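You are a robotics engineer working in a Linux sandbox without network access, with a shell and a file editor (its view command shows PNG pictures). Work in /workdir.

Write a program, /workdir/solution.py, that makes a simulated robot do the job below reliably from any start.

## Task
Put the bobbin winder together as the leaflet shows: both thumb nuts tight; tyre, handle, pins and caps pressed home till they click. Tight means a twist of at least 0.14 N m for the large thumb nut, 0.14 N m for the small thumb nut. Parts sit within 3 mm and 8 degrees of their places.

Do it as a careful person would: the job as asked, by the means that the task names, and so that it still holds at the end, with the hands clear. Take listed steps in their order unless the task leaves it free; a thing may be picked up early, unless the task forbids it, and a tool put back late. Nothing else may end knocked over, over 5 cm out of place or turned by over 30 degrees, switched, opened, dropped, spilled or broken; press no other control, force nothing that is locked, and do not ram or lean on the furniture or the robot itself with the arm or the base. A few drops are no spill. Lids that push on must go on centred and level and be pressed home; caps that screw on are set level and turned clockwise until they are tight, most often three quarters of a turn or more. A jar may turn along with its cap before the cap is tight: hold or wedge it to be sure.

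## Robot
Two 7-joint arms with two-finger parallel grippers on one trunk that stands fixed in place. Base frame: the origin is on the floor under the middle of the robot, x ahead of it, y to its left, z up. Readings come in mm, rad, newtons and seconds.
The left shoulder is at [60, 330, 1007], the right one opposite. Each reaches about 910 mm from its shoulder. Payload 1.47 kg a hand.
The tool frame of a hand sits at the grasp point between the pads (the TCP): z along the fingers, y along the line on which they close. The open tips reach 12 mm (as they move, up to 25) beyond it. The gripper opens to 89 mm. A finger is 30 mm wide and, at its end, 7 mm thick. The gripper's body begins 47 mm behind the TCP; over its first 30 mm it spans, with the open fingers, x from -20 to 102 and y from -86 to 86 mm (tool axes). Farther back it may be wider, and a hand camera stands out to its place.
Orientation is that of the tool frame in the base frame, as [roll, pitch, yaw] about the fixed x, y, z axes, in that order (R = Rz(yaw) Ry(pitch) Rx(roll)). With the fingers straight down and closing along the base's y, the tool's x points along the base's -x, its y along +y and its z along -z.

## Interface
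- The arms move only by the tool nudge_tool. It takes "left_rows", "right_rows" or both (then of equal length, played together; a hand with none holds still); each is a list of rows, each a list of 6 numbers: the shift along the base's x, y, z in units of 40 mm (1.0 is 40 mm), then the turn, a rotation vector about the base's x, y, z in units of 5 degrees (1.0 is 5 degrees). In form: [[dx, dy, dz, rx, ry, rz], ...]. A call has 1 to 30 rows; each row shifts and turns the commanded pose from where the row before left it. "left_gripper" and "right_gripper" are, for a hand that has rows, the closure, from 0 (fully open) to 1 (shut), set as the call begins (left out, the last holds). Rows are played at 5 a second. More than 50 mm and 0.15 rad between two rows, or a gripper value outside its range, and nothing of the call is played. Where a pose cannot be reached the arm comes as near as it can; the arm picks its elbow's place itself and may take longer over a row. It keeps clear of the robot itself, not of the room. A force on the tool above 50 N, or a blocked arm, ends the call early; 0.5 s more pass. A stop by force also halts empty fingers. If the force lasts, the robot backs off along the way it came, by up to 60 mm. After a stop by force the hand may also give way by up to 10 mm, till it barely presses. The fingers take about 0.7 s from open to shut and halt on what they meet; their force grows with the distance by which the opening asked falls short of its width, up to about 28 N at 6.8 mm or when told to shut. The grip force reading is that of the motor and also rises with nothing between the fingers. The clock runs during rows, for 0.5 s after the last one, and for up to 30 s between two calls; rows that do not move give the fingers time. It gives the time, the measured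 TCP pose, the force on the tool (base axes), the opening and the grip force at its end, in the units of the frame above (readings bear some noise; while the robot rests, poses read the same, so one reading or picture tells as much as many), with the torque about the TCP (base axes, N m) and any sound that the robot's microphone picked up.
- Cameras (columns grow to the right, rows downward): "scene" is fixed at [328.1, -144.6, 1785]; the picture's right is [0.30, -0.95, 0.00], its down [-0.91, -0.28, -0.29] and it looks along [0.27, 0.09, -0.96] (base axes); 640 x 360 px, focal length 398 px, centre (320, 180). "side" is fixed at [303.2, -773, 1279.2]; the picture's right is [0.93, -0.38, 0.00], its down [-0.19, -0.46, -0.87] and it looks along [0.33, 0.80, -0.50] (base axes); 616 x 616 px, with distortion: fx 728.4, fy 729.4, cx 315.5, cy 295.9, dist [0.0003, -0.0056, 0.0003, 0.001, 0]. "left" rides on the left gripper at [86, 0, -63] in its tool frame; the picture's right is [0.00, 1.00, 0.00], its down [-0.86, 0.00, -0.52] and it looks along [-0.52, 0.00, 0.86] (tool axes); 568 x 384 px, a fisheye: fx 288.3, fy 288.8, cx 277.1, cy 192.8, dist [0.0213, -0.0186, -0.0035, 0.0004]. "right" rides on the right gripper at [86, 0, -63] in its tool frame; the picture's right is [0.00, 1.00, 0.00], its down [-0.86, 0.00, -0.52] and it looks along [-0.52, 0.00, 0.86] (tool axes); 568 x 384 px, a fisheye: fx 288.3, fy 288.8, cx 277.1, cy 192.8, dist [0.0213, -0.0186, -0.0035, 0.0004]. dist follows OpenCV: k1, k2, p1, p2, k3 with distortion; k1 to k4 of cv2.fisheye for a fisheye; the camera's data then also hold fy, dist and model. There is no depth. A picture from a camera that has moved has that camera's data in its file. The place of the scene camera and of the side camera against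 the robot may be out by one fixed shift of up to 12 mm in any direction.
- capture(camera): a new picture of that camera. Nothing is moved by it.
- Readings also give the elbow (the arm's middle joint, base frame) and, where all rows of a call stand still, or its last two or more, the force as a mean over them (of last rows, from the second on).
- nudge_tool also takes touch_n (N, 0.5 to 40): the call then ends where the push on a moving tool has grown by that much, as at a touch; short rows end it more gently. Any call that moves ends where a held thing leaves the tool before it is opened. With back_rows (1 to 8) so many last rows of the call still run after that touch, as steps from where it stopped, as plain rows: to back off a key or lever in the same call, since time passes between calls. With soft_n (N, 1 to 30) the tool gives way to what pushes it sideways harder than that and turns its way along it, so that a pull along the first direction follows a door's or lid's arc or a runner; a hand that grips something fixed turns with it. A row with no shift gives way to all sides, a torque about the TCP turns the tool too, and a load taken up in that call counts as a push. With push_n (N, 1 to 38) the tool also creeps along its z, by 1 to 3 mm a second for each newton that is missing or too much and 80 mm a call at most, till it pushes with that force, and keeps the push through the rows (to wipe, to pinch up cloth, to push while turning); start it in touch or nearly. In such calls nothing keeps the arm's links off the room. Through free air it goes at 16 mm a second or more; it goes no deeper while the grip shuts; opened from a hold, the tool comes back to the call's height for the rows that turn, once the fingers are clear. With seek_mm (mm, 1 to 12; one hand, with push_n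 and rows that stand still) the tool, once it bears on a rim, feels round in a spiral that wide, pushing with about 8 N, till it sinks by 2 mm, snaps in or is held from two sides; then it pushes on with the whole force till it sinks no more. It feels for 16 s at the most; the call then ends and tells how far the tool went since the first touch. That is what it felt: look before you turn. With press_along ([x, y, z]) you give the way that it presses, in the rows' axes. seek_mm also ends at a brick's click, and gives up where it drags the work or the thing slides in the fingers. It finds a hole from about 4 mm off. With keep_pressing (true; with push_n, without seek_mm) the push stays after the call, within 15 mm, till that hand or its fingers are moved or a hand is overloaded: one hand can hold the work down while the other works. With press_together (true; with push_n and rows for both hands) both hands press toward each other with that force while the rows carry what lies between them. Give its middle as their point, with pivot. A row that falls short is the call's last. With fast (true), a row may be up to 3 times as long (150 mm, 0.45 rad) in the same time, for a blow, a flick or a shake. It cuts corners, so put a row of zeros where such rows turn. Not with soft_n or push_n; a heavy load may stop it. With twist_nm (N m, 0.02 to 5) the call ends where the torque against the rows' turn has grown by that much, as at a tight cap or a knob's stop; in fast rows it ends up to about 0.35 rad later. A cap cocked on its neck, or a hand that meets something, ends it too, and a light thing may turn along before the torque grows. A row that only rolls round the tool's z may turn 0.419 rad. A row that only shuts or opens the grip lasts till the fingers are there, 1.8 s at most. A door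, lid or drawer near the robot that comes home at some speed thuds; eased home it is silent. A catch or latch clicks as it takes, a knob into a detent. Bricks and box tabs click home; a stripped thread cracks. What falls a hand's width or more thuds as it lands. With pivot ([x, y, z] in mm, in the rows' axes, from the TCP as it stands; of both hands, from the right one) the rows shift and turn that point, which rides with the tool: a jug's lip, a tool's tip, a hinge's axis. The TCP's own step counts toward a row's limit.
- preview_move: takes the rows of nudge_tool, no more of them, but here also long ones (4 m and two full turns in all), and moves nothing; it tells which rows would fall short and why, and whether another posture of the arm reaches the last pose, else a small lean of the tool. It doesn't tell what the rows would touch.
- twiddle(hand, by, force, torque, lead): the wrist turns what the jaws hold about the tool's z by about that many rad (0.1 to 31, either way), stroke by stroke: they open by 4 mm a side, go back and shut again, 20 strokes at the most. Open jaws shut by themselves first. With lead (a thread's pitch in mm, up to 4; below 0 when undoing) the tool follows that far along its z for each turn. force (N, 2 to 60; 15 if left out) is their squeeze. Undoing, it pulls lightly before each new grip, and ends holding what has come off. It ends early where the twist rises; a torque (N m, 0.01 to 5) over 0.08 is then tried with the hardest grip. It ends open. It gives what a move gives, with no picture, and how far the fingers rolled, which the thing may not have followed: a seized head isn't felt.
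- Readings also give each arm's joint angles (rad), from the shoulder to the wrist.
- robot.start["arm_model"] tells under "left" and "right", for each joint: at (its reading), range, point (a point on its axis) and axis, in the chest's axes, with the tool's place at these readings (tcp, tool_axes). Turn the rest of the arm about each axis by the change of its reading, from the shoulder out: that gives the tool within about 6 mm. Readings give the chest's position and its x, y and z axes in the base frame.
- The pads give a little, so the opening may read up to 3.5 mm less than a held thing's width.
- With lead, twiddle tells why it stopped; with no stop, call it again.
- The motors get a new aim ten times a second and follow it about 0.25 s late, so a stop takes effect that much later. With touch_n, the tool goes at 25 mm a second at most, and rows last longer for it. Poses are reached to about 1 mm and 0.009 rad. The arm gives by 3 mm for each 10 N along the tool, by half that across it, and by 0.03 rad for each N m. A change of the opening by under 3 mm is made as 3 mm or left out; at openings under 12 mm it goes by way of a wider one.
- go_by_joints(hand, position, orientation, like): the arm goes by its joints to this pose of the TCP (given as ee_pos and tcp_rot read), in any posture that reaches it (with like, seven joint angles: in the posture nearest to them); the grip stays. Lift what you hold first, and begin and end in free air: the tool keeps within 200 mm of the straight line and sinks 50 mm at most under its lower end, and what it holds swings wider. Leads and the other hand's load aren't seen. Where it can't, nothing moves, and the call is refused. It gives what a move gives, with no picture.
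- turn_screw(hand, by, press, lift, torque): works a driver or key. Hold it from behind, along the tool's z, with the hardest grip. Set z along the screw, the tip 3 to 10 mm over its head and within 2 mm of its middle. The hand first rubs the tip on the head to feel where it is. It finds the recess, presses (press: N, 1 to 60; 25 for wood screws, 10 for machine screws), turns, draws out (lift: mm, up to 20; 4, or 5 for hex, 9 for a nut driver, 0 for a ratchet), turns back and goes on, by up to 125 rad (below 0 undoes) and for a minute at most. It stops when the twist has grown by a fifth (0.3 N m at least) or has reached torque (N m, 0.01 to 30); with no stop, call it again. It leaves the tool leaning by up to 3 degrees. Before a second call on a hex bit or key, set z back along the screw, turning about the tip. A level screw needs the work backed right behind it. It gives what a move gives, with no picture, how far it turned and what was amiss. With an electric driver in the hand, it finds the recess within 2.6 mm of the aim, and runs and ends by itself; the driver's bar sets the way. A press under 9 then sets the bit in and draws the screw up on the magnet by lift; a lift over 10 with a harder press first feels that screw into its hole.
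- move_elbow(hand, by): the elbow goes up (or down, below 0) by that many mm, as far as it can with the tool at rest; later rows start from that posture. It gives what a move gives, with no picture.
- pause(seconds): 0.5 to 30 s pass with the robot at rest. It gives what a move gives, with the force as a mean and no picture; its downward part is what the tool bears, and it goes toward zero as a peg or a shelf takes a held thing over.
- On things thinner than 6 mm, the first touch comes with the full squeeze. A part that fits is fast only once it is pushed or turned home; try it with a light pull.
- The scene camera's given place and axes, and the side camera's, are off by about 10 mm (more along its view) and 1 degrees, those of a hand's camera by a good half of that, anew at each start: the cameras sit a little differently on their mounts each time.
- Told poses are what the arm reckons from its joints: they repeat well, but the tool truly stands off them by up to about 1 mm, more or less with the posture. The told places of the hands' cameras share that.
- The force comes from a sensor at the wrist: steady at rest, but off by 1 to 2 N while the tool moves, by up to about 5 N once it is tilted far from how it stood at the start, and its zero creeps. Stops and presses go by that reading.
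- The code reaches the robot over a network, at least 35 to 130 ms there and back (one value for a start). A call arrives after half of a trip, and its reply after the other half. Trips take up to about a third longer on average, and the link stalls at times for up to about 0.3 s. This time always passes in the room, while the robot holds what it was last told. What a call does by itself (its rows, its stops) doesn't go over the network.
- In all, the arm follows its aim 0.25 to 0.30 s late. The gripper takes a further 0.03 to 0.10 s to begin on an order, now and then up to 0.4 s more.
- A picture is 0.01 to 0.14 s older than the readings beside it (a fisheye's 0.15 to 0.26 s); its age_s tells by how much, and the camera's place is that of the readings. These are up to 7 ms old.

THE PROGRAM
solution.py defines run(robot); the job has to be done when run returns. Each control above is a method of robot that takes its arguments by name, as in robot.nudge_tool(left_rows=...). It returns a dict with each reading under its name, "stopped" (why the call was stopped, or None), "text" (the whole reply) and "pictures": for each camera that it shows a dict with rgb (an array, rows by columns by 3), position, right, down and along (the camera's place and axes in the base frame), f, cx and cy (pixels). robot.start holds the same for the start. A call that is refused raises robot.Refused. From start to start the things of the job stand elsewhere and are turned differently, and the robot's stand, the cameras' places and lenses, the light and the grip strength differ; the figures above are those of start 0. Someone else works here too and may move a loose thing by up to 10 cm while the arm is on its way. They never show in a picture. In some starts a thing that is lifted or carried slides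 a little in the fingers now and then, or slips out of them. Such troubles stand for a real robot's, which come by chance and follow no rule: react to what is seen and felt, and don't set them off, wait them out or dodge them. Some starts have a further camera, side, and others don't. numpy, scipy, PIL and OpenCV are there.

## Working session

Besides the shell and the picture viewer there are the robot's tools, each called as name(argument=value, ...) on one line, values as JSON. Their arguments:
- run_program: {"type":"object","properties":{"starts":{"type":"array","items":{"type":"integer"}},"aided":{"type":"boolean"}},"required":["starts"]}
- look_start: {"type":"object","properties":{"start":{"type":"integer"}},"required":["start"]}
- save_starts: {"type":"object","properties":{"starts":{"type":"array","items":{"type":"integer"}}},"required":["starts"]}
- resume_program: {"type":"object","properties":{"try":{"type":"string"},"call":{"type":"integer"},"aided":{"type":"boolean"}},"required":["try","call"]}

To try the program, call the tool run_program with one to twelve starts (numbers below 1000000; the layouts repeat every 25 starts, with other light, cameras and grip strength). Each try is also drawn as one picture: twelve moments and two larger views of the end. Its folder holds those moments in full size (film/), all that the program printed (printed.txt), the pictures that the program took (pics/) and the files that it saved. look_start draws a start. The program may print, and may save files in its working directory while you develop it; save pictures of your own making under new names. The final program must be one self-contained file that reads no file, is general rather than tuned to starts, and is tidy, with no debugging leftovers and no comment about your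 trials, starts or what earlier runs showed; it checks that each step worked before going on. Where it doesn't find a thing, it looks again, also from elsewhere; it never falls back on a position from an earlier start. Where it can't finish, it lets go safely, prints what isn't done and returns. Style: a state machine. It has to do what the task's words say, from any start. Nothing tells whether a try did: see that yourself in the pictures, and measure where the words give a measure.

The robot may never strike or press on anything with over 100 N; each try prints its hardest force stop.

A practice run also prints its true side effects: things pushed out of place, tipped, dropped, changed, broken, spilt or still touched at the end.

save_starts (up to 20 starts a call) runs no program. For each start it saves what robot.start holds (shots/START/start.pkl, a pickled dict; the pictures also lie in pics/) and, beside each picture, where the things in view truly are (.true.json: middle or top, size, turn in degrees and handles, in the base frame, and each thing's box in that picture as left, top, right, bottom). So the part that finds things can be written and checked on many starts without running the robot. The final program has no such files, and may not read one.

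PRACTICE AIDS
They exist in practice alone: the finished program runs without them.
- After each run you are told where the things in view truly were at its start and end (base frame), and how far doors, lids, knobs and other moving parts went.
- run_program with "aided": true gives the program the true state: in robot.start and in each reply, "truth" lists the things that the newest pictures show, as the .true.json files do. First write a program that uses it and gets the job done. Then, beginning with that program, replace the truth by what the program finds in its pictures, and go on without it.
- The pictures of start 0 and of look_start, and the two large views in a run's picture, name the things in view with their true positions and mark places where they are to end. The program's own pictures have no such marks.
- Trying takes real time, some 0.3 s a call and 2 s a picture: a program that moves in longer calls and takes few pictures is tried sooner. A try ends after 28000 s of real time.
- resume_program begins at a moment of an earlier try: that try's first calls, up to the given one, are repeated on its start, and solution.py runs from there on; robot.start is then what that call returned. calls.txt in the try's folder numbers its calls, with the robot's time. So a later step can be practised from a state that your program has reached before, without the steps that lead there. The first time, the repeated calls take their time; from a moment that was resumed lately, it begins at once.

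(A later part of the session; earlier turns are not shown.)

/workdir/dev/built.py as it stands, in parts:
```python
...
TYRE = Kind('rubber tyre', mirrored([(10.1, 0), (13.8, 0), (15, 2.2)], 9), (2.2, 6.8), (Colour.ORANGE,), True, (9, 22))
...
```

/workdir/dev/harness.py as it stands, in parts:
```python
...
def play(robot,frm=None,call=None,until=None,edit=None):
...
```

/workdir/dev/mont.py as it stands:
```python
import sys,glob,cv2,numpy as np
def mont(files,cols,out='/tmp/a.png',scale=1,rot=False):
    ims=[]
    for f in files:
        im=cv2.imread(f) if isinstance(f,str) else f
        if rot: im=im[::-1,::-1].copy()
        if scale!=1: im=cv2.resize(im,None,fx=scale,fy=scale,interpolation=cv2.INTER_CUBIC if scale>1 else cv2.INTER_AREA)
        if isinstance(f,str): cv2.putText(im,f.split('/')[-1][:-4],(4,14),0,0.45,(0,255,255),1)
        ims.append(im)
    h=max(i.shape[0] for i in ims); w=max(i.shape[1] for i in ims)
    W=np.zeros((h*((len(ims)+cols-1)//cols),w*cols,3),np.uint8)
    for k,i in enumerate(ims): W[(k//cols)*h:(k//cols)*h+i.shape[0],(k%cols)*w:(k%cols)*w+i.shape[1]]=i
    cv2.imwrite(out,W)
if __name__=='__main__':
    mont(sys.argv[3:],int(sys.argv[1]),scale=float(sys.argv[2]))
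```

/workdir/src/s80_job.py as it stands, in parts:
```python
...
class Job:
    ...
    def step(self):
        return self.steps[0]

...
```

```bash
cd /workdir && cat src/s70_plan.py
```

```text
from s60_arm import *
# ----------------------------------------------------------------------------
# Choosing a grip
# ----------------------------------------------------------------------------

LEANS = np.r_[0:61:5, 70:151:10]
DEPTHS = (-2.5, -1.5, -0.5, 0.5, 1.5, 2.25, 3, 3.75, 4.5, 6, 8, 11)
SPIN_STEP = 7.5
SPIN_ROTS = spin(np.radians(np.arange(0, 360, SPIN_STEP)), 2)
HOVER = 45.0
PRESS_START = 4.0
TIP_GAP = 0.6


@dataclass(eq=False)
class Grip:
    """The tool's pose in a part's own frame, with the jaws closing across the part's axis."""

    lean: float
    tool: Pose
    width: float
    cost: float = 0.0
    gaps: tuple = ((4.0, 0.0), (2.5, 1.0))  # room beside each open jaw, and what it costs to have so little


def covered(ends):
    """The length and the middle of what lies on the pad of a stretch (two points, across the pad and from its tip)."""
    low, high = 0.0, 1.0
    for a, b, least, most in zip(ends[0], ends[1], (3 - PAD_HALF, 0.5), (PAD_HALF - 3, PAD_LENGTH - 8)):
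        first, second = sorted((bound - a) / (b - a + 1e-9) for bound in (least, most))
        low, high = max(low, first), min(high, second)
    return max(high - low, 0) * norm(ends[1] - ends[0]), ends[0] + (low + high) / 2 * (ends[1] - ends[0])


@cache
def grips_of(kind):
    """The ways in which the pads can lie on this kind of part; the dearest ones pinch it short of its middle."""
    shape, grips = kind.shape, []
    band = np.array(kind.band) - shape.height / 2
    radius = np.hypot(*shape.skin[:, :2].T)
    width = 2 * radius[(shape.skin[:, 2] > band[0] + 0.05) & (shape.skin[:, 2] < band[1] - 0.05)].max()
    proud = shape.skin[np.abs(shape.skin[:, 1]) > width / 2 + 0.4][::3]
    tip = tip_reach(width)
    for lean, aside, depth in itertools.product(np.unique(np.r_[LEANS, -LEANS]), range(-16, 17, 4), DEPTHS):
        rot = hand_frame(0, lean)
        tool = Pose(UP * band.mean() - rot @ [aside, 0, tip - depth], rot)
        others = tool.into(proud)
        if np.any((np.abs(others[:, 0]) < PAD_HALF + 1.5) & (others[:, 2] < tip + 1.5)):
            continue
        for short, cost in ((0.0, 0.0), (0.16 * width, 4.0))[:1 + (60 <= abs(lean) <= 130)]:
            ends = tool.into(band[:, None] * UP - short * np.sign(lean) * level(0))
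            hold, middle = covered(np.c_[ends[:, 0], tip - ends[:, 2]])
            if hold >= min(2.0, 0.7 * np.ptp(band)):
                cost += 4 * max(1 - hold / min(np.ptp(band), 12), 0) ** 2
                cost += (middle[0] / 16) ** 2 + (middle[0] / 11) ** 4 + 4 * np.exp(-middle[1] / 2.0)
                grips.append(Grip(lean, tool, width, cost))
                break
    return grips


@cache
def presses_of(kind):
    """Poses with the lower edge of the finger tips a little above the middle of the face that takes the push."""
    height, width = kind.push_face
    point = UP * (height - kind.shape.height / 2 + PRESS_START)
    frames = [(lean, hand_frame(0, lean)) for lean in range(-40, 41, 5)]
    return [Grip(lean, Pose(point - rot @ [-PAD_HALF * np.sign(lean), 0, tip_reach(width)], rot), width,
                 gaps=((0.0, 0.0),)) for lean, rot in frames]


@dataclass(eq=False)
class Stance:
    """A pose of the tool at a body, how wide the jaws may open there, and how far round the body it may be turned."""

    arm: Arm
    body: Body
    grip: Grip
    pose: Pose
    opening: float
    cost: float
    sweep: float = 0.0


class Stances:
    """All ways to set an arm's hand round any of some bodies: a row for each grip, a column for each body and spin.

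    `costs` begins as an estimate that is never too high; `settle` brings an entry nearer to its true cost.
    """

    TIP_KEYS = np.array([[x, y, 0] for x in (-PAD_HALF, 0, PAD_HALF) for y in (0, 9.5)])
    HAND_KEYS = np.r_[box_corners((101,), (-20, 20), (-71,)), box_corners((-26,), (-52, 0, 52), (-47,)),
                      [[-59, 0, -84]]]

    def __init__(self, arm, room, relief, bodies, grips, extras):
        self.arm, self.room, self.relief, self.bodies, self.grips = arm, room, relief, bodies, grips
        self.frames = np.concatenate([np.array([*across(body.axis), body.axis]).T @ SPIN_ROTS for body in bodies])
        self.centres = np.repeat([body.centre for body in bodies], len(SPIN_ROTS), 0)
        self.grip_costs = np.array([grip.cost for grip in grips])
        self.leans = np.array([grip.lean for grip in grips])
        self.costs = np.full((len(grips), len(self.frames)), np.inf, np.float32)
        for lean in np.unique(self.leans):
            self._estimate(np.flatnonzero(self.leans == lean))
        self.costs += extras
        self.reached, self.settled, self.own = set(), {}, {}

    def _estimate(self, rows):
        """Costs for some grips of one lean, from the tool's tilt, the arm's stretch and a few points of the hand."""
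        grip, joints = self.grips[rows[0]], self.arm.joints
        rots = self.frames @ grip.tool.rot
        cols = np.flatnonzero((rots[:, 2, 2] < -cosd(62)) & (np.abs(rots[:, 2, 1]) < 0.6)
                              & (joints.stretch(self.centres + self.frames @ grip.tool.p, rots) < joints.SPAN + 25))
        rots = rots[cols]
        tools = [self.grips[row].tool.p for row in rows]
        places = self.centres[cols] + np.einsum('cij,gj->gci', self.frames[cols], tools)
        stretch = np.maximum(*(joints.stretch(places + UP * up, rots) for up in (0, HOVER)))
        keys = self.TIP_KEYS + [0, grip.width / 2, tip_reach(grip.width)]
        keys = np.r_[keys, keys * [1, -1, 1], self.HAND_KEYS] @ rots.transpose(0, 2, 1)
        free = self.relief.gap(places.astype(np.float32)[:, :, None] + keys.astype(np.float32), 1) > TIP_GAP
        costs = (np.degrees(np.arccos(np.minimum(-rots[:, 2, 2], 1))) / 35) ** 2 + (rots[:, 2, 1] / 0.25) ** 2
        costs = costs + (np.maximum(stretch - joints.SPAN + 25, 0) / 18) ** 2
        self.costs[np.ix_(rows, cols)] = np.where(free & (stretch < joints.SPAN), costs, np.inf)

    def settle(self, row, col):
        grip, body = self.grips[row], self.bodies[col // len(SPIN_ROTS)]
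        pose = Pose(self.centres[col], self.frames[col]) @ grip.tool
        if (grip.lean, col) not in self.reached:
            self.reached.add((grip.lean, col))
            strain = max(self.arm.posture(pose.shifted(UP * up), self.room)[1] for up in (0, HOVER + 20))
            self.costs[self.leans == grip.lean, col] += 0.4 * strain
        else:
            opening, cost = self._fit_hand(pose, grip, body)
            self.costs[row, col] += cost
            self.settled[row, col] = Stance(self.arm, body, grip, pose, opening, float(self.costs[row, col]))

    def best(self, row, limit=np.inf):
        """The cheapest stance with this grip, or None."""
        while self.costs[row].min() < limit:
            col = int(self.costs[row].argmin())
            if (row, col) in self.settled:
                return self.settled[row, col]
            self.settle(row, col)
        return None

    def best_sweep(self, steps):
        """The cheapest stance from which the hand can turn clockwise by so many steps, or None."""
        spans = (np.arange(len(SPIN_ROTS))[:, None] - np.arange(steps + 1)) % len(SPIN_ROTS)
        totals = self.costs[:, spans].max(2) + self.grip_costs[:, None]
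        while np.isfinite(totals.min()):
            row, start = np.unravel_index(totals.argmin(), totals.shape)
            cols = spans[start]
            open_cols = [col for col in cols if (row, col) not in self.settled]
            if not open_cols:
                opening = min(self.settled[row, col].opening for col in cols)
                return replace(self.settled[row, start], opening=opening, cost=totals[row, start],
                               sweep=steps * SPIN_STEP)
            self.settle(row, max(open_cols, key=lambda col: self.costs[row, col]))
            totals[row] = self.costs[row, spans].max(1) + self.grip_costs[row]
        return None

    def _fit_hand(self, pose, grip, body):
        """The best opening for coming straight down round the body, and a cost for how tight that is."""
        if body not in self.own:
            self.own[body] = Relief(body.centre, 150, 0).add_points(body.points())
        own, relief = self.own[body], self.relief
        shut = pose.out(hand_points(grip.width)[0])
        for gap, cost in grip.gaps:
            fingers, rest = (pose.out(points) for points in hand_points(grip.width + 2 * gap))
            swept = np.r_[fingers, shut]
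            if (relief.gap(swept, 1) > TIP_GAP and relief.gap(rest, 6) > 4
                    and own.gap(fingers, 1) > 0.5 and own.gap(rest, 3) > 2):
                cost += 1.5 * (relief.gap(swept, 2) < TIP_GAP) + 0.8 * (relief.gap(swept, 4) < TIP_GAP)
                cost += 0.4 * (relief.gap(swept, 1) < 1.4) + 1.0 * (relief.gap(rest, 12) < 9)
                return grip.width + 2 * gap, cost
        return grip.width, np.inf


@dataclass(eq=False)
class Carry:
    """A plan to take a body and set it down elsewhere, with the same grip."""

    take: Stance
    put: Stance
    cost: float


def best_carry(takes, puts, limit):
    """A grip that serves at both ends and costs little, or None; the longer the search, the less choosy it gets."""
    bounds = takes.grip_costs + takes.costs.min(1) + (puts.costs.min(1) if puts else 0)
    best = None
    for count, row in enumerate(np.argsort(bounds)):
        if bounds[row] + 0.015 * count >= limit:
            break
        spare = limit - takes.grip_costs[row]
        take = takes.best(row, spare - (puts.costs[row].min() if puts else 0))
        put = take and (puts.best(row, spare - take.cost) if puts else replace(take, cost=0))
        if put:
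            limit = takes.grip_costs[row] + take.cost + put.cost
            best = Carry(take, put, limit)
    return best


def cheapest(plans):
    return min((plan for plan in plans if plan), key=lambda plan: plan.cost, default=None)


# ----------------------------------------------------------------------------
# Planning the moves
# ----------------------------------------------------------------------------


def layings(kind, spot, tilts, step=30):
    """The part on this spot, at these tilts and in all headings."""
    axes = [level(yaw) * sind(tilt) + UP * cosd(tilt)
            for tilt in tilts for yaw in range(0, 360 if 0 < tilt < 180 else 1, step)]
    return [Body(kind.shape, spot + UP * kind.shape.depth(axis), axis, kind) for axis in axes]


def standings(kind, spot):
    """Poses on this spot from which the part comes to stand when it is let go, each with a cost."""
    bodies = layings(kind, spot, [0, min(0.55 * kind.shape.tipping, 35)], 45)
    return {body: 0.0 if body is bodies[0] else 3.0 for body in bodies}


def topplings(kind, spot):
    """Poses on or just over this spot from which an overturned part comes to lie on its side, each with a cost."""
    side = min(kind.shape.rests, key=lambda tilt: abs(tilt - 90))
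    return {replace(body, centre=body.centre + UP * drop): short / 5 + drop / 2 for short in (0, 5, 10)
            for body in layings(kind, spot, [side + short], 45) for drop in (0, 2.5, 5)}


class Planner:
    """Plans for one body in the room as it is now. After misses some noise in the costs makes it try other ways."""

    FAIR, WORST = 8.0, 24.0     # costs of a carry
    AIM = unit([-0.36, 0.0, 0.93])

    def __init__(self, arms, room, body, misses=0):
        self.arms, self.room, self.body = arms, room, body
        random = np.random.default_rng(misses)
        self.noise = lambda *size: random.uniform(0, min(0.8 * misses, 2.5), size)

    def stances(self, options, grips=None, without=()):
        """For each arm, the stances round any of these bodies (a dict that gives a cost for each)."""
        bodies, grips = list(options), grips or grips_of(self.body.kind)
        relief = self.room.relief(bodies[0].centre, without=[self.body, *without])
        extras = np.repeat(list(options.values()), len(SPIN_ROTS))
        extras = extras + self.noise(len(extras)) + self.noise(len(grips), 1)
        return [Stances(arm, self.room, relief, bodies, grips, extras) for arm in self.arms]

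    def takes(self, body, without=()):
        both_ways = body.kind.reversible and body.axis[2] < 0.5
        return self.stances(dict.fromkeys([body, replace(body, axis=-body.axis)][:1 + both_ways], 0), without=without)

    def carry(self, takes, puts, limit=WORST):
        best = None
        for take, put in sorted(zip(takes, puts), key=lambda pair: pair[0].costs.min()):
            best = best_carry(take, put, best.cost if best else limit) or best
        return best

    def grasp_cost(self, without=()):
        """What it costs just to get hold of the body."""
        plan = self.carry(self.takes(self.body, without), [None] * len(self.arms))
        return plan.cost if plan else self.WORST

    def free_spots(self):
        """Level places on the table or on a board with room all round, the handiest first."""
        room = self.room
        relief = room.relief(room.base.p - [100, 0, 0], np.array([200, 450]), [self.body])
        grid = ground_grid(*zip(relief.corner, relief.corner + relief.heights.shape), 0, 1)
        grid[..., 2] = relief.heights
        rough = cv2.morphologyEx(relief.heights, cv2.MORPH_GRADIENT, disc_kernel(1)) > 0.5
        rough |= (relief.heights > room.table + BOARD_THICK + 0.5) | (grid[..., 0] < room.front + 25)
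        spare = ndimage.distance_transform_edt(np.pad(~rough, 1))[1:-1, 1:-1] - self.body.shape.size
        costs = np.maximum(35 - spare, 0) / 8 + np.abs(grid[..., 0] - room.front - 100) / 60
        costs += np.abs(grid[..., 1] - room.base.p[1]) / 250
        costs[spare < 6] = np.inf
        for _ in range(3):
            if np.isfinite(costs.min()):
                spot = grid[np.unravel_index(costs.argmin(), costs.shape)]
                costs[np.linalg.norm(grid - spot, axis=2) < 90] = np.inf
                yield spot

    def first_carry(self, goal):
        """The carry to the goal, or else to a place on the table from which the part gets there better; or None.

        A part that can stand is stood up first, since only then its axis is known well enough.
        """
        body, takes = self.body, self.takes(self.body)
        if not self.carry(takes, [None] * len(takes)):
            return None
        if angle(body.axis, UP) > 135:
            plans = (self.carry(takes, self.stances(topplings(body.kind, spot))) for spot in self.free_spots())
            return next(filter(None, plans), None) or self.aside()
        stand_up = body.shape.rests[0] == 0 and angle(body.axis, UP) > 4
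        puts = None if stand_up else self.stances({goal: 0})
        direct = puts and self.carry(takes, puts, self.FAIR)
        if direct:
            return direct
        for spot in self.free_spots():
            aims = self.stances(standings(body.kind, spot)) if stand_up else puts
            direct = self.carry(takes, aims)
            if direct and direct.cost < self.FAIR + 2 * stand_up:
                return direct
            plan = self._by_way_of(spot, takes, aims, direct.cost - 2 if direct else self.WORST) or direct
            if plan:
                return plan
        return self.carry(takes, self.stances({goal: 0})) or self.aside()

    def _by_way_of(self, spot, takes, aims, limit):
        """The first of two carries that lead to the aims by way of the spot, each cheaper than the limit."""
        stops = layings(self.body.kind, spot, [tilt for tilt in self.body.shape.rests if tilt < 135])
        onward = {stop: self.carry(self.takes(stop), aims, min(limit, 14)) for stop in stops}
        least = min((plan.cost for plan in onward.values() if plan), default=None)
        if least is None:
            return None
        stops = {stop: plan.cost - least for stop, plan in onward.items() if plan and plan.cost < least + 2.5}
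        return self.carry(takes, self.stances(stops), limit)

    def restings(self, spot, drops=(0,)):
        """Poses in which the part may be left on this spot; the nearer to upright and to the ground, the cheaper."""
        return {replace(body, centre=body.centre + UP * drop): angle(body.axis, UP) / 25 + drop
                for body in layings(self.body.kind, spot, self.body.shape.rests, 45) for drop in drops}

    def aside(self):
        """A carry that only takes the part to a free spot, or None."""
        takes = self.takes(self.body)
        plans = (self.carry(takes, self.stances(self.restings(spot)), self.WORST + 8) for spot in self.free_spots())
        return next(filter(None, plans), None)

    def turn_over(self):
        """A carry that leaves the part on its edge, tipped so that it falls onto its other face; or None."""
        takes = self.stances({replace(self.body, axis=-self.body.axis): 0})
        for spot in self.free_spots():
            tipped = {body: tilt / 4 - 15 for tilt in range(60, 91, 5) for body in layings(self.body.kind, spot, [tilt])}
            plan = self.carry(takes, self.stances(tipped), self.WORST + 8)
            if plan:
                return plan
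        return None

    def put_down(self, arm):
        """A stance that sets the body, as the arm holds it, on a free spot; or None."""
        held = arm.held
        grips = [Grip(0, Pose(held.centre, np.array([*across(held.axis), held.axis]).T).inverse(), arm.width)]
        plans = (self.stances(self.restings(spot, (0, 2, 5)), grips)[self.arms.index(arm)].best(0)
                 for spot in self.free_spots())
        return next(filter(None, plans), None)

    def _coaxial(self):
        return [other for other in self.room.mounted() if norm((other.centre - self.body.centre)[:2]) < 2]

    def press(self):
        """A stance for pressing on the body with the finger tips, or None."""
        options = self.stances({self.body: 0}, presses_of(self.body.kind), self._coaxial())
        return cheapest(stances.best(row) for stances in options for row in range(len(stances.grips)))

    def sweep(self, wanted):
        """A stance from which the body can be turned clockwise, as far as wanted if that can be; or None."""
        above = [other for other in self._coaxial() if other.centre[2] > self.body.centre[2]]
        grips = [grip for grip in grips_of(self.body.kind) if abs(grip.lean) <= 35 and grip.cost < 3]
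        options, steps = self.stances({self.body: 0}, grips, above), int(np.ceil(wanted / SPIN_STEP))
        plans = [stances.best_sweep(count) for stances in options for count in {min(steps, n) for n in (14, 10, 6, 3)}]
        return cheapest(plan and replace(plan, cost=plan.cost - plan.sweep / 15) for plan in plans)

    def viewpoints(self, arm):
        """Two poses from which the arm's camera sees the body closely, aslant, and from different sides."""
        body, room = self.body, self.room
        relief, others = room.relief(body.centre), room.relief(body.centre, without=[body, *self._coaxial()])
        cloud, options = np.concatenate(hand_points(0))[::3], []
        for aside, lean, roll in itertools.product(range(-60, 61, 30), (5, 20, 35, 50), range(-140, 141, 70)):
            rot = hand_frame(arm.joints.azimuth(body.centre) + aside, lean, roll)
            pose, sight = aimed(body.centre, rot, 135 + 0.7 * body.shape.size, self.AIM), rot @ self.AIM
            lift = max(18 - relief.gap(pose.out(cloud), 8), 0)
            pose = pose.shifted(-sight * lift / max(abs(sight[2]), 0.3))
            if lift < 60 and relief.gap(pose.out(cloud), 8) > 12:
                hidden = others.gap(body.centre - sight * np.arange(body.shape.radius + 4, 120.0)[:, None], 3) < 0
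                cost = 0.4 * arm.posture(pose, room)[1] + ((angle(sight, -UP) - 40) / 14) ** 2 + lift / 15 + 3 * hidden
                options.append((cost + abs(roll) / 140 + self.noise(), pose, sight))
        options = [option for option in options if np.isfinite(option[0])]
        pairs = [(a[0] + b[0] + (max(60 - angle(a[2], b[2]), 0) / 12) ** 2, a[1], b[1])
                 for a, b in itertools.combinations(options, 2)]
        return list(min(pairs, key=lambda pair: pair[0])[1:]) if pairs else []
```

```bash
cd /workdir && cat src/s60_arm.py src/s25_parts.py
```

```text
from s50_find import *
# ----------------------------------------------------------------------------
# One arm
# ----------------------------------------------------------------------------

CAMERA = np.array([86.0, 0.0, -63.0])
SIGHT = np.array([-0.517, 0.0, 0.856])
LINK_FLOOR = 85.0
STILL = np.zeros(6)
LIFTS = ((0, 0), (25, 25), (25, 0), (0, 25), (50, 50), (50, 0), (0, 50), (80, 80), (120, 120))   # at each end of a way


class Setback(Exception):
    """A move did not work out as planned."""


class Arm:
    """An arm with its latest readings, its camera, and the part that it holds (in the tool's frame)."""

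    def __init__(self, robot, side):
        self.robot, self.side = robot, side
        self.sign = 1 if side == 'left' else -1
        self.joints = Kinematics(robot.start['arm_model'][side], np.array(robot.start['chest position']))
        self.home = Pose(self.joints.shoulder + [340, self.sign * 150, 15], hand_frame(self.sign * 20, 0))
        self.mount = np.zeros(6)
        self.cast = np.zeros(2, np.float32)
        self.offset = np.zeros(3)   # from this arm's own reckoning to the room's
        self.held = self.lost = None
        self.gripping = self.clicked = self.calibrated = False
        self.read(robot.start)

    def read(self, reply):
        def value(name):
            return np.array(reply[f'{self.side}_{name}'], float)

        self.pose = Pose(value('ee_pos') + self.offset, Rotation.from_euler('xyz', value('tcp_rot')).as_matrix())
        self.angles, self.force, self.torque = value('joint angles'), value('wrist_force'), value('torque')
        self.width = float(value('gripper_width'))
        self.stopped = reply.get('stopped')
        self.clicked |= bool(re.search('heard:.*(snap|click)', reply.get('text', '')))

    def call(self, control, **arguments):
        self.read(getattr(self.robot, control)(**arguments))
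        if self.held is not None and (self.width < 3 or 'left the tool' in str(self.stopped)):
            self.lost, self.held = self.load(), None
            raise Setback(f'the {self.lost.kind.name} slipped out of the fingers')

    def play(self, rows, width=None, **options):
        """Plays rows of shifts (mm) and turns (degrees)."""
        options[f'{self.side}_rows'] = (np.array(rows) / [40, 40, 40, 5, 5, 5]).tolist()
        if width is not None:
            options[f'{self.side}_gripper'] = float(np.clip(1 - width / OPEN, 0, 1))
        self.call('nudge_tool', **options)

    def shift(self, by, rotvec=(0, 0, 0), pace=25.0, **options):
        count = int(np.clip(np.ceil(max(norm(by) / pace, norm(rotvec) / 8)), 1, 30))
        self.play([np.r_[by, rotvec] / count] * count, **options)

    def glide(self, pose, **options):
        """Goes to the pose in a straight line."""
        self.shift(pose.p - self.pose.p, rotvec_of(pose.rot @ self.pose.rot.T), **options)

    def orbit(self, pose, hub):
        """Goes to the pose so that the point which ends at the hub goes straight."""
        pivot = self.pose.rot @ pose.into(hub)
        self.shift(hub - self.pose.p - pivot, rotvec_of(pose.rot @ self.pose.rot.T), pivot=pivot.tolist())

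    def descend(self, pose, touch, slow=6.0):
        """Comes down to the pose, the last few millimetres slowly, and stops at a touch."""
        if self.pose.p[2] > pose.p[2] + slow + 1:
            self.glide(pose.shifted(UP * slow), pace=5, touch_n=touch + 2)
            if self.stopped:
                return
        self.glide(pose, pace=1.0, touch_n=touch)

    def bear_down(self, zero, most, floor, anchor=None):
        """Pushes down till a click, this force or this height, and eases off again.

        The outstretched arm yields by about a millimetre for each newton, and outward by a third of that. The tool
        gives way to side forces, so that the push stays straight, or else keeps near the anchor.
        """
        rot, way = self.pose.rot, np.zeros(6)
        inward = -level(self.joints.azimuth(self.pose.p))
        for count in range(30):
            force = self.force - zero
            if self.clicked or force[2] > most or self.pose.p[2] < floor:
                break
            down = 0 if norm(force[:2]) > 2.5 and count % 3 else min(most + 1 - force[2], 4 if force[2] > 1.5 else 2.5)
            move = 0.3 * force * [1, 1, 0] + down * (0.3 * inward * (force[2] > 1.5) - UP)
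            if anchor is not None and force[2] > 3:
                move += np.clip(0.8 * (anchor - self.pose.p), -2, 2) * [1, 1, 0]
            step = np.r_[move, 0.7 * rotvec_of(rot @ self.pose.rot.T)]
            self.shift(step[:3], step[3:], pace=2.5)
            if self.stopped:
                return
            way += step
        share = np.clip((self.force[2] - zero[2]) / max(-way[2], 1), 0, 1)
        if share * way[2] < -1.5:
            self.shift(-share * way[:3], -share * way[3:], pace=6)

    def rise(self, height, pace=12.0):
        """Goes straight up by this much."""
        self.glide_free(self.pose.shifted(UP * height), pace=pace)

    def glide_free(self, pose, **options):
        """Glides through what should be free air."""
        for _ in range(2):
            self.glide(pose, **options)
            if self.is_at(pose, 5) or self.stopped and 'left the tool' not in self.stopped:
                break
        if not self.is_at(pose, 6):
            raise Setback(f'the {self.side} arm fell short: {self.stopped}')

    def swing(self, pose, angles):
        """Goes to the pose by the joints; if the robot declines, by rows along the same way."""
        try:
            self.call('go_by_joints', hand=self.side, position=(pose.p - self.offset).tolist(), like=angles.tolist(),
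                      orientation=Rotation.from_matrix(pose.rot).as_euler('xyz').tolist())
        except self.robot.Refused:
            way = self.joints.way(self.pose, self.angles, angles, 61)
            rows = [np.r_[b.p - a.p, rotvec_of(b.rot @ a.rot.T)] for a, b in zip(way, way[1:])]
            self.play(rows[:30])
            if self.is_at(way[30], 15):
                self.play(rows[30:])
        if self.stopped or not self.is_at(pose, 15):
            raise Setback(f'the {self.side} arm was stopped on its way: {self.stopped}')

    def open_to(self, width):
        self.held, self.gripping = None, False
        if abs(self.width - width) > 1.5:
            self.play([STILL], width)

    def grip(self, width, name):
        """Shuts the jaws on something that should be this wide."""
        self.gripping = True
        self.play([STILL], 0)
        if not width - 5 < self.width < width + 2.5:
            raise Setback(f'the fingers did not get hold of the {name}')

    def rest(self):
        self.call('pause', seconds=0.5)

    def look(self):
        self.rest()
        picture = self.robot.capture(camera=self.side)['pictures'][self.side]
        picture = {**picture, 'position': picture['position'] + self.offset}
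        return View(picture, self.pose, self.width, self.cast).correct(self.mount)

    def is_at(self, pose, within=3.0):
        return norm(pose.p - self.pose.p) < within and norm(rotvec_of(pose.rot @ self.pose.rot.T)) < within

    def load(self):
        """The held part, in the room's frame."""
        return self.held.moved(self.pose)

    def cloud(self, width=None):
        """Points of the hand and of what it holds, in the tool's frame; also those at this other opening."""
        carried = [] if self.held is None else [self.held.points()[::15]]
        return np.concatenate([*hand_points(self.width), *carried, *([] if width is None else hand_points(width))])

    def posture(self, pose, room):
        return self.joints.posture(pose, room.table + LINK_FLOOR)

    def travel(self, pose, room, width=None):
        """Goes to a pose in free air: straight up if need be, across by the joints, and straight down.

        The jaws are set to the width once they are clear of everything.
        """
        relief, cloud, origin = room.overview(), self.cloud(width), self.pose

        def gap(place):
            return relief.gap(place.out(cloud), 12)

        for rise, fall in LIFTS:
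            start = origin.shifted(UP * (rise + max(30 - gap(origin), 0)))
            end = pose.shifted(UP * (fall + max(30 - gap(pose), 0)))
            if self._legs(start, self.angles, end, room, gap):
                self.climb(start, room)
                legs = gap(self.pose) > 5 and self._legs(self.pose, self.angles, end, room, gap)
                if legs:
                    break
        else:
            raise Setback(f'the {self.side} arm finds no free way')
        if width is not None:
            self.open_to(width)
        for stop, angles in legs:
            if not self.is_at(stop, 1.5):
                self.swing(stop, angles)
        if not self.is_at(pose, 1.5):
            self.glide_free(pose)

    def climb(self, pose, room):
        """Goes up to the pose; by the joints if the straight way ends at a joint's stop."""
        if not self.is_at(pose):
            self.glide(pose)
        angles = self.posture(pose, room)[0]
        if not self.is_at(pose, 8) and angles is not None and np.abs(angles - self.angles).max() < 0.8:
            self.swing(pose, angles)

    def _legs(self, start, angles, end, room, gap, splits=2):
        """Stops on a way by the joints that sags little and stays free, or None."""
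        goal = self.posture(end, room)[0]
        if goal is None:
            return None
        way = self.joints.way(start, angles, goal, 25)
        sag = min(start.p[2], end.p[2]) - min(place.p[2] for place in way)
        stray = np.linalg.norm([place.p for place in way] - np.linspace(start.p, end.p, len(way)), axis=1).max()
        if sag < 35 and stray < 150 and min(map(gap, way)) > min(20, gap(start) - 1):
            return [(end, goal)]
        halfway = (start.p + end.p + 2 * way[12].p) / 4
        middle = Pose(np.r_[halfway[:2], max(start.p[2], end.p[2]) + 10], way[12].rot)
        for inward in (0, 50) if splits else ():
            stop = middle.shifted(-inward * level(self.joints.azimuth(middle.p)))
            stop = stop.shifted(UP * max(30 - gap(stop), 0))
            first = self._legs(start, angles, stop, room, gap, splits - 1)
            second = first and self._legs(stop, first[-1][1], end, room, gap, splits - 1)
            if second:
                return first + second
        return None


def aimed(point, rot, distance, sight=SIGHT):
    """The tool's pose that has this point on a line of sight of its camera, by default in the picture's middle."""
    return Pose(point - rot @ (CAMERA + distance * sight), rot)
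from s20_shape import *
# ----------------------------------------------------------------------------
# The kit
# ----------------------------------------------------------------------------


class Colour(Enum):
    """The logarithms of red and of blue over green, against the black of the base, and how much they vary."""

    STEEL = (0.0, -0.02, 0.14)
    CREAM = (-0.02, -0.06, 0.12)
    DARK = (-0.05, 0.07, 0.19)
    BRASS = (0.22, -0.75, 0.25)
    RED = (0.98, -0.04, 0.28)
    ORANGE = (0.52, -0.29, 0.13)
    BEECH = (0.40, -0.34, 0.11)
    BOARD = (0.25, -0.26, 0.13)
    GREEN = (-0.73, -0.41, 0.25)
    BLUE = (-0.24, 0.61, 0.25)

    def likeness(self, hue):
        return np.exp(-0.5 * ((hue - np.float32(self.value[:2])) ** 2).sum(-1) / self.value[2] ** 2)


@dataclass(eq=False)
class Kind:
    """A kind of part: its shape, the stretch of its height that may be gripped, and its colours."""

    name: str
    shape: Shape
    band: tuple
    colours: tuple
    reversible: bool = False
    push_face: tuple = None     # height of the face that is pressed, and the opening of the jaws for it
    stem: float = 0.0           # width of a stem above that face, by which the jaws keep the part upright


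def mirrored(half, height):
    """A profile whose upper half mirrors this lower half."""
    return Shape(half + [(r, height - z) for r, z in reversed(half)])


def rod(radius, height, chamfer):
    return Shape([(0, 0), (radius, 0), (radius, height - chamfer), (radius - chamfer, height), (0, height)])


def tube(bore, radius, height):
    return mirrored([(bore, 0), (radius, 0)], height)


SPACER = Kind('spacer', tube(4.3, 9.9, 10), (0.7, 9.3), (Colour.BRASS,), True)
SPINDLE = Kind('bobbin spindle', Shape([(4.4, 0), (13, 0), (13, 2), (10, 2), (10, 19.7), (8.5, 21.2), (2.4, 21.2),
                                        (2.4, 42.2), (1.7, 43), (0, 43), (0, 17), (4.4, 17)]),
               (4, 19.7), (Colour.STEEL,))
TYRE = Kind('rubber tyre', mirrored([(10.1, 0), (13.8, 0), (15, 2.2)], 9), (2.2, 6.8), (Colour.ORANGE,), True, (9, 22))
WHEEL = Kind('drive wheel', Shape([(4.2, 0), (10, 0), (10, 1), (44, 1), (45, 2), (45, 11), (44, 12), (14.8, 12),
                                   (14.8, 24), (4.2, 24)]), (14, 24), (Colour.RED,))
LARGE_NUT = Kind('large thumb nut', Shape([(3.8, 0), (8, 0), (8, 4), (12.9, 4), (12.9, 14), (3.8, 14)]),
                 (4, 14), (Colour.STEEL,))
HANDLE = Kind('crank handle', Shape([(2.8, 0), (8, 0), (8, 13.5), (9, 26), (8, 33), (4, 36), (0, 36), (0, 15),
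                                     (2.8, 15)]), (17, 31), (Colour.BEECH,), False, (36, 0))
DISC = Kind('tension disc', mirrored([(3.6, 0), (6, 0), (13, 1.3)], 5), (1.3, 3.7), (Colour.STEEL,), True)
SPRING = Kind('tension spring', tube(4.7, 6.5, 12), (0, 12), (Colour.DARK,), True)
SMALL_NUT = Kind('small thumb nut', Shape([(3.1, 0), (7, 0), (7, 3.3), (10.8, 3.3), (10.8, 13), (3.1, 13)]),
                 (3.3, 13), (Colour.BRASS,))
SPOOL_PIN = Kind('spool pin', Shape([(0, 0), (1.8, 0), (2.5, 0.8), (2.5, 12), (11, 12), (11, 22), (2.5, 22),
                                     (2.5, 78), (1.7, 79), (0, 79)]), (12, 22), (Colour.STEEL,), False, (22, 14), 5)
GUIDE = Kind('thread guide', Shape([(0, 0), (1.5, 0), (2.2, 0.8), (2.2, 11.7), (7, 11.7), (7, 26.7), (2.8, 29.2),
                                    (2.8, 33.7), (4, 33.7), (7, 36.2), (4.8, 40.2), (7, 44.2), (4.5, 47.7),
                                    (0, 47.7)]), (11.7, 26.7), (Colour.BRASS, Colour.CREAM), False, (47.7, 0))
FELT = Kind('felt pad', tube(3.9, 16.8, 4), (0, 4), (Colour.GREEN,), True)
BOBBIN = Kind('brass bobbin', mirrored([(2.9, 0), (10, 0), (10, 0.8), (3.7, 0.8)], 12), (0, 12), (Colour.BRASS,), True)
SPOOL = Kind('cotton spool', mirrored([(3.4, 0), (14.1, 0), (14.1, 3.2), (13.1, 3.2)], 43), (28, 43),
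             (Colour.CREAM, Colour.BRASS), True)
BOBBIN_CAP = Kind('bobbin cap', Shape([(2.6, 0), (8, 0), (8, 11.7), (5, 15), (0, 15), (0, 10), (2.6, 10)]),
                  (0, 11.7), (Colour.BLUE,), False, (15, 0))
SPOOL_CAP = Kind('spool cap', Shape([(2.6, 0), (13.1, 0), (13.1, 10.4), (0, 10.4), (0, 8), (2.6, 8)]),
                 (0, 10.4), (Colour.CREAM,), False, (10.4, 0))

CRANK_PIN = rod(2.5, 14, 0.7)
CRANK_RADIUS = 33.0
WHEEL_FACE = 12.0

# What stands on the base, in the frame of its top.
WHEEL_POST, SPINDLE_POST, TENSION_POST = (0.0, -60.0), (0.1, 0.6), (-32.0, 58.0)
GUIDE_SOCKET, SPOOL_SOCKET = (40.0, 40.0), (30.0, 92.0)
CRANK_HEADING = -90.0
CRANK_POST = tuple(WHEEL_POST + CRANK_RADIUS * level(CRANK_HEADING)[:2])
FIXTURES = {
    WHEEL_POST: rod(4, 47.2, 1.2),
    SPINDLE_POST: rod(4, 25.6, 1.2),
    TENSION_POST: Shape([(0, 0), (8.8, 0), (8.8, 10), (3, 10), (3, 42.4), (2.1, 43.4), (0, 43.4)]),
    GUIDE_SOCKET: Shape([(2.6, 0), (7, 0), (7, 11.6), (6.4, 12.2), (2.6, 12.2)]),
    SPOOL_SOCKET: Shape([(3.1, 0), (9, 0), (9, 11.5), (8.4, 12.1), (3.1, 12.1)]),
}


class Finish(Enum):
    REST = auto()
    CLICK = auto()
    SCREW = auto()


@dataclass(eq=False)
class Step:
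    """Where a part goes: the heights of its foot over the base as it first meets its place, and when it is home."""

    kind: Kind
    post: tuple
    entry: float
    seat: float
    finish: Finish = Finish.REST
    pitch: float = 0.0


LEAFLET = (
    Step(SPACER, SPINDLE_POST, 25.6, 0),
    Step(SPACER, WHEEL_POST, 47.2, 0),
    Step(SPINDLE, SPINDLE_POST, 25.6, 10),
    Step(TYRE, SPINDLE_POST, 31.2, 12.3, Finish.CLICK),
    Step(WHEEL, WHEEL_POST, 47.2, 10),
    Step(LARGE_NUT, WHEEL_POST, 47.2, 34, Finish.SCREW, 1.25),
    Step(HANDLE, CRANK_POST, 36, 22, Finish.CLICK),
    Step(DISC, TENSION_POST, 43.4, 10),
    Step(DISC, TENSION_POST, 43.4, 15),
    Step(SPRING, TENSION_POST, 43.4, 20),
    Step(SMALL_NUT, TENSION_POST, 43.4, 32, Finish.SCREW, 1.0),
    Step(SPOOL_PIN, SPOOL_SOCKET, 12.1, 0, Finish.CLICK),
    Step(GUIDE, GUIDE_SOCKET, 12.2, 0.5, Finish.CLICK),
    Step(FELT, SPOOL_SOCKET, 79, 22),
    Step(BOBBIN, SPINDLE_POST, 53, 31.2),
    Step(SPOOL, SPOOL_SOCKET, 79, 26),
    Step(BOBBIN_CAP, SPINDLE_POST, 53, 43.2, Finish.CLICK),
    Step(SPOOL_CAP, SPOOL_SOCKET, 79, 69, Finish.CLICK),
)
KINDS = tuple(dict.fromkeys(step.kind for step in LEAFLET))  #DEV
```

```bash
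cd /workdir && cat > solution.py <<'E'
import sys; sys.path.insert(0,'/workdir/dev')
from harness import *
def run(robot):
    play(robot,frm=(38,60),call=667,until=lambda job,state: job.step.kind is not TYRE)
E
ls runs/038_start60/ck | grep -E '^06[3-9]'; python dev/build.py; grep -n -i "stop\|50 N" runs/038_start51/out.txt | head -20
```

```text
0635_VERIFY.pkl
0645_PRESS.pkl
0667_VERIFY.pkl
0677_INSPECT.pkl
0685_PLAN.pkl
0693_FIT.pkl
unused: ['_', '__init__', '__matmul__', 'inspect', 'leave', 'pick', 'recover', 'screw', 'set_down', 'survey', 'turn_wheel', 'verify']
undefined: []
2689 lines; long: 1
6:    #34 tcp [707.8  -9.3 782.9] F [-0.1  0.1  0.3] w 0.0 {'touch_n': 3} stopped in row 17 (left hand): TOUCH
10:    #68 tcp [-31.9 -20.7  28. ] F [-0.7 -0.7  1.1] w 0.0 {'touch_n': 3} stopped in row 19 (right hand): TOUCH
42:    #171 foot [-168.4  -49.    -8.9] F [-0.1 -0.2  1.4] w 14.0 {'touch_n': 2.5} stopped in row 10 (left hand): TOUCH
57:    #204 foot [ 0.2  0.4 -0.2] F [-0.2 -0.5  0.4] w 19.2 {'touch_n': 4} stopped in row 10 (right hand): TOUCH
76:    #246 foot [ -0.2 -59.9  32.6] F [ 0.2 -0.3 -0.6] w 19.2 {'touch_n': 6} stopped in row 5 (right hand): TOUCH
96:    #305 foot [ 0.1  1.1 10. ] F [ 0.4 -0.4  0.7] w 19.9 {'touch_n': 4} stopped in row 10 (right hand): TOUCH
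116:    #350 foot [-0.3 -0.4 13.3] F [ 0.  -0.8  0.5] w 29.7 {'touch_n': 4} stopped in row 10 (right hand): TOUCH
141:    #394 foot [  0.3 -60.1   9.7] F [ 0.2 -0.4 -1.7] w 29.7 {'touch_n': 4} stopped in row 10 (right hand): TOUCH
173:    #452 foot [  0.3 -59.6  41. ] F [ 0.  -0.7 -0.1] w 25.9 {'touch_n': 6} stopped in row 1 (right hand): TOUCH
220:    #554 tcp [ -0.5 -60.7  62.9] F [ 0.6 -0.8  0.3] w 25.9 {'twist_nm': 0.12} stopped in row 6 (right hand): the torque grew by the amount asked
243:    #599 foot [-132.9   43.4  -14.9] F [-0.1 -0.9  1. ] w 17.1 {'touch_n': 2.5} stopped in row 9 (right hand): TOUCH
260:    #632 foot [  0.4 -92.8  22.9] F [-0.1 -0.4  1. ] w 17.1 {'touch_n': 4} stopped in row 9 (right hand): TOUCH
284:    #679 foot [-31.6  58.4  27.4] F [ 0.4 -0.4  0.5] w 25.5 {'touch_n': 6} stopped in row 5 (left hand): TOUCH
303:    #730 foot [-31.5  57.7  26. ] F [0.3 0.1 0.1] w 24.8 {'touch_n': 6} stopped in row 4 (left hand): TOUCH
341:    #816 foot [-31.7  58.   38.2] F [0.8 0.2 0.7] w 21.3 {'touch_n': 4} stopped in row 8 (left hand): TOUCH
342:    #817 foot [-31.8  58.   38.2] F [0.6 0.4 0.9] w 21.3 {'touch_n': 4} stopped in row 5 (left hand): TOUCH
389:    #915 tcp [-33.8  59.5  58.1] F [ 3.3 -0.8  1. ] w 20.6 {'twist_nm': 0.12} stopped in row 10 (left hand): the torque grew by the amount asked
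409:    #951 foot [-114.7   95.7   -0.6] F [ 0.5 -0.3  1. ] w 21.7 {'touch_n': 2.5} stopped in row 6 (left hand): TOUCH
423:    #984 foot [30.2 91.8 10.2] F [0.8 0.2 0. ] w 21.3 {'touch_n': 4} stopped in row 7 (left hand): TOUCH
425:    #990 foot [31.9 92.  11.7] F [ 1.3 -0.2  0.9] w 21.3 {'touch_n': 4} stopped in row 8 (left hand): TOUCH
```

resume_program(try="038_start60", call=667)

```text
start 60: the program ran to its end; ended at 1158 s after 200 calls; force stops 0; side effects: none; picture: runs/043_start60/film.png
truly, at the start (base frame, mm): brass spacer middle [625.0, 29.0, 745.0], turned 18.0 degrees; brass spacer middle [535.0, 44.0, 745.0], turned -27.0 degrees; bobbin spindle middle [565.0, -177.0, 761.0], turned 48.0 degrees; brass bobbin middle [587.0, -519.0, 746.0], turned -142.0 degrees; drive wheel middle [755.0, -452.0, 761.0], turned -71.0 degrees; tension disc middle [602.0, 130.0, 758.0], turned -90.0 degrees; tension disc middle [602.0, 190.0, 758.0], turned -90.0 degrees; tension spring middle [532.0, 157.0, 746.0], turned -176.0 degrees; felt pad middle [677.0, 145.0, 758.0], turned -90.0 degrees; cotton spool middle [772.0, 215.0, 769.0], turned -90.0 degrees; rubber tyre middle [560.0, -341.0, 750.0], turned -108.0 degrees; bobbin cap middle [672.0, -310.0, 755.0], turned -90.0 degrees; large thumb nut middle [509.0, -183.0, 747.0], turned -134.0 degrees; crank handle middle [543.0, -251.0, 748.0], turned -85.0 degrees; small thumb nut middle [685.0, 413.0, 746.0], turned -82.0 degrees; spool pin middle [579.0, -86.0, 748.0], turned -161.0 degrees
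truly, at the end (base frame, mm): brass spacer middle [737.0, -59.0, 761.0], turned -3.0 degrees; brass spacer middle [737.0, -120.0, 761.0], turned -109.0 degrees; bobbin spindle middle [737.0, -60.0, 787.0], turned 54.0 degrees; brass bobbin middle [587.0, -519.0, 746.0], turned -142.0 degrees; drive wheel middle [755.0, -452.0, 761.0], turned -71.0 degrees; tension disc middle [602.0, 130.0, 758.0], turned -90.0 degrees; tension disc middle [602.0, 190.0, 758.0], turned -90.0 degrees; tension spring middle [532.0, 157.0, 746.0], turned -176.0 degrees; felt pad middle [677.0, 145.0, 758.0], turned -90.0 degrees; cotton spool middle [772.0, 215.0, 769.0], turned -90.0 degrees; rubber tyre middle [737.0, -60.0, 773.0], turned -56.0 degrees; bobbin cap middle [672.0, -310.0, 755.0], turned -90.0 degrees; large thumb nut middle [509.0, -183.0, 747.0], turned -134.0 degrees; crank handle middle [543.0, -251.0, 748.0], turned -85.0 degrees; small thumb nut middle [685.0, 413.0, 746.0], turned -82.0 degrees; spool pin middle [579.0, -86.0, 748.0], turned -161.0 degrees
```

```bash
cd /workdir && cat runs/043_start60/out.txt | cut -c1-220; grep -n "50 N\|force on the tool\|blocked" runs/038_start51/out.txt runs/029_start33/out.txt | cut -c1-300
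```

```text
VERIFY #667 rubber tyre t=0 cpu=0
    #669 tcp [  9.6   4.3 112.4] F [ 0.1 -0.1  0.3] w 0.0  
   base 73 [737.09 -59.43 755.28] -0.13
   on post [(-0.3, 0, 0.34, 0.46), (-0.3, 0, 0.34, 0.46)]
PICK #677 rubber tyre t=890 cpu=3
  carry 11.7 grip 0.9 [r l60 to-7 y0 top o38 c5.3] [r l45 to-62 y-0 low o38 c5.6]
   hover [ 0.36 -0.72  0.01] 0.40 26
    #684 tcp [-17.9  -4.8  33. ] F [ 0.2 -0.1  0.4] w 38.1 {'touch_n': 6} 
    #685 tcp [-18.1  -4.8  28.4] F [0.2 0.3 0.5] w 38.1 {'touch_n': 4} 
    #686 tcp [-18.1  -4.8  28.3] F [0.2 0.4 0.5] w 28.7  
SET_DOWN #687 rubber tyre t=907 cpu=3
    #691 foot [-135.    61.9    3.9] F [0.1 0.2 0.6] w 28.7 {'touch_n': 4.5} 
    #692 foot [-134.2   62.1   -2.1] F [0.3 0.2 0.8] w 28.7 {'touch_n': 2.5} stopped in row 10 (right hand): TOUCH
INSPECT #694 rubber tyre t=919 cpu=3
    #696 tcp [-144.6   67.8   72.9] F [0.3 0.3 0.6] w 0.0  
   seen rubber tyre [595.    9.9 744. ] moved [-11.7   9.1 -10.3] tilt 0 hd -100 m 0.74 c 0.64 rubber_tyre:90
PLAN #703 rubber tyre t=929 cpu=4
PICK #703 rubber tyre t=929 cpu=4
  carry 2.3 grip 1.8 [r l10 to5 y-0 top o38 c0.5] [r l10 to-7 y0 top o38 c0.1]
   hover [-0.24  0.55  0.06] 0.71 87
    #710 tcp [-142.6   69.7   18.2] F [ 0.5 -0.3  0.5] w 38.1 {'touch_n': 6} 
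    #711 tcp [-143.2   69.3   12. ] F [0.  0.  0.3] w 38.1 {'touch_n': 4} 
    #712 tcp [-142.4   70.    12.6] F [0.2 0.  0.8] w 29.7  
    #713 foot [-143.5   69.7   29.5] F [0.  0.1 0.4] w 0.0  stopped in row 6 (right hand): the held thing left the tool
Setback in PICK: the rubber tyre slipped out of the fingers
RECOVER #713 rubber tyre t=943 cpu=5
INSPECT #716 rubber tyre t=948 cpu=5
SURVEY #716 rubber tyre t=948 cpu=5
    #720 tcp [-97.4 -70.2 283.7] F [0.4 0.3 0.4] w 0.0  
   find drive wheel [ 755. -452.  759.] tilt 0 drive_wheel:95
   find cotton spool [772. 216. 769.] tilt 0 cotton_spool:75 spool_cap:8
   find rubber tyre [598.  10. 744.] tilt 0 rubber_tyre:72
   find spool cap [677. 216. 752.] tilt 0 spool_cap:50 tension_disc:26 large_thumb_nut:17
   find brass bobbin [ 588. -519.  745.] tilt 0 brass_bobbin:49 small_thumb_nut:19
   find thread guide [676.  81. 746.] tilt 90 thread_guide:48 tension_spring:12
   find tension disc [602. 191. 758.] tilt 0 tension_disc:46 large_thumb_nut:14 spool_cap:14
   find spool pin [579. -86. 747.] tilt 99 spool_pin:46
   find tension disc [602. 131. 758.] tilt 0 tension_disc:44 large_thumb_nut:12 spool_cap:12
   find crank handle [ 543. -251.  748.] tilt 88 crank_handle:37
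   find felt pad [677. 146. 756.] tilt 0 felt_pad:37
   find bobbin cap [ 672. -310.  755.] tilt 0 bobbin_cap:32
   find large thumb nut [ 509. -183.  746.] tilt 0 large_thumb_nut:28 tension_disc:14 spool_cap:11
   find small thumb nut [684. 414. 745.] tilt 0 small_thumb_nut:27 brass_bobbin:21
   find None [ 682. -117.  755.] tilt 89 spool_pin:17
   find tension spring [532. 157. 745.] tilt 0 tension_spring:12
INSPECT #813 rubber tyre t=1060 cpu=37
   seen rubber tyre [597.9  10.1 743.9] moved [-0.3 -0.2  0.2] tilt 0 hd -159 m 0.71 c 0.58 rubber_tyre:83
PLAN #824 rubber tyre t=1103 cpu=37
PICK #824 rubber tyre t=1103 cpu=38
  carry 2.3 grip 1.8 [r l10 to5 y0 top o38 c0.5] [r l10 to-7 y0 top o38 c0.1]
   hover [-0.12 -0.04  0.06] 0.69 84
    #832 tcp [-140.4   70.    18.6] F [ 0.1 -0.2  0.4] w 38.1 {'touch_n': 6} 
    #833 tcp [-139.2   69.3   11.4] F [0.1 0.1 0.1] w 38.1 {'touch_n': 4} 
    #834 tcp [-139.1   69.4   11.7] F [0.1 0.4 0.7] w 29.0  
FIT #835 rubber tyre t=1121 cpu=38
   base 93 [736.7  -59.52 755.28] -0.06
   held [-0.43 -0.04 -0.23] 0.1 m 0.51 slid [-0.64 -0.1  -0.53] 0.2 m 0.52
    #843 foot [ 0.1  0.4 28.2] F [ 0.  -0.1  0.3] w 29.0 {'touch_n': 4} stopped in row 7 (right hand): TOUCH
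    #846 foot [-0.8  0.  19.3] F [0.4 0.2 0.4] w 29.0 {'touch_n': 6} 
    #847 foot [-0.7 -0.3 13.1] F [ 0.2 -0.2  1. ] w 29.0 {'touch_n': 4} stopped in row 10 (right hand): TOUCH
    #849 foot [-0.4 -0.  12.8] F [-0.3 -0.1  7. ] w 29.0  
    #850 foot [-0.5 -0.2 12.9] F [ 0.6  1.  10.4] w 29.0  
    #851 foot [-0.4 -0.2 12.7] F [ 0.1  0.2 14.7] w 29.0  
    #852 foot [-0.2 -0.2 12.6] F [ 0.2  0.1 18.4] w 28.7  
    #853 foot [-0.3  0.  12.1] F [ 0.1 -0.2 21.7] w 28.7  
    #854 foot [-0.5  0.2 10.3] F [ 0.6  0.4 23.8] w 28.7  heard: snap 
VERIFY #857 rubber tyre t=1148 cpu=38
    #859 tcp [ -1.   -0.8 110.2] F [0.  0.1 0.1] w 0.0  
   base 73 [737.09 -59.27 755.28] -0.13
   on post [(-0.1, 0, 0.34, 0.45), (-0.1, 0, 0.34, 0.45)]
Fitted: rubber tyre
INSPECT #867 drive wheel t=1158 cpu=39
END t=1158 cpu=39
runs/038_start51/out.txt:691:    #1669 tcp [ 36.6  88.9 110.7] F [-0.2  0.3  2.8] w 0.0  heard: snap , the hardest at 50 N stopped in row 2 (left hand): the force on the tool passed its limit at 50 N (the readings are from after the stop)
runs/038_start51/out.txt:692:    #1670 tcp [ 37.1  88.9 154.9] F [0.8 0.2 0.7] w 0.0  , the hardest at 50 N
runs/038_start51/out.txt:694:    #1671 go_by_joints , the hardest at 50 N
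runs/038_start51/out.txt:695:    #1672 pause , the hardest at 50 N
runs/038_start51/out.txt:696:    #1674 go_by_joints , the hardest at 50 N
runs/038_start51/out.txt:697:    #1675 pause , the hardest at 50 N
runs/038_start51/out.txt:702:    #1677 tcp [-18.9 142.6 161.8] F [1.4 0.  0.8] w 0.0  , the hardest at 50 N
runs/038_start51/out.txt:703:    #1678 go_by_joints , the hardest at 50 N
runs/038_start51/out.txt:704:    #1679 tcp [-337.4  490.4  267.2] F [ 0.2 -0.2  1. ] w 88.9  , the hardest at 50 N
runs/038_start51/out.txt:705:    #1680 tcp [-336.7 -469.5  267.4] F [-0.3 -0.3 -0.5] w 88.9  , the hardest at 50 N
runs/029_start33/out.txt:641:    #1455 tcp [ 41.5  88.3 109.4] F [-1.5  0.8  1.8] w 0.0  heard: snap , the hardest at 50 N stopped in row 2 (left hand): the force on the tool passed its limit at 50 N (the readings are from after the stop)
runs/029_start33/out.txt:642:    #1456 tcp [ 41.2  89.1 153.1] F [-0.4  0.8  0. ] w 0.0  , the hardest at 50 N
runs/029_start33/out.txt:644:    #1457 go_by_joints , the hardest at 50 N
runs/029_start33/out.txt:645:    #1458 pause , the hardest at 50 N
runs/029_start33/out.txt:646:    #1460 go_by_joints , the hardest at 50 N
runs/029_start33/out.txt:647:    #1461 pause , the hardest at 50 N
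runs/029_start33/out.txt:652:    #1463 tcp [-21.2 141.2 160.9] F [-0.6  0.5  0.4] w 0.0  , the hardest at 50 N
runs/029_start33/out.txt:653:    #1464 go_by_joints , the hardest at 50 N
runs/029_start33/out.txt:654:    #1465 tcp [-287.3  441.   265.7] F [-0.5  0.1  0.2] w 88.8  , the hardest at 50 N
runs/029_start33/out.txt:655:    #1466 tcp [-287.4 -519.1  266.4] F [ 0.5  0.  -0.3] w 88.8  , the hardest at 50 N
```

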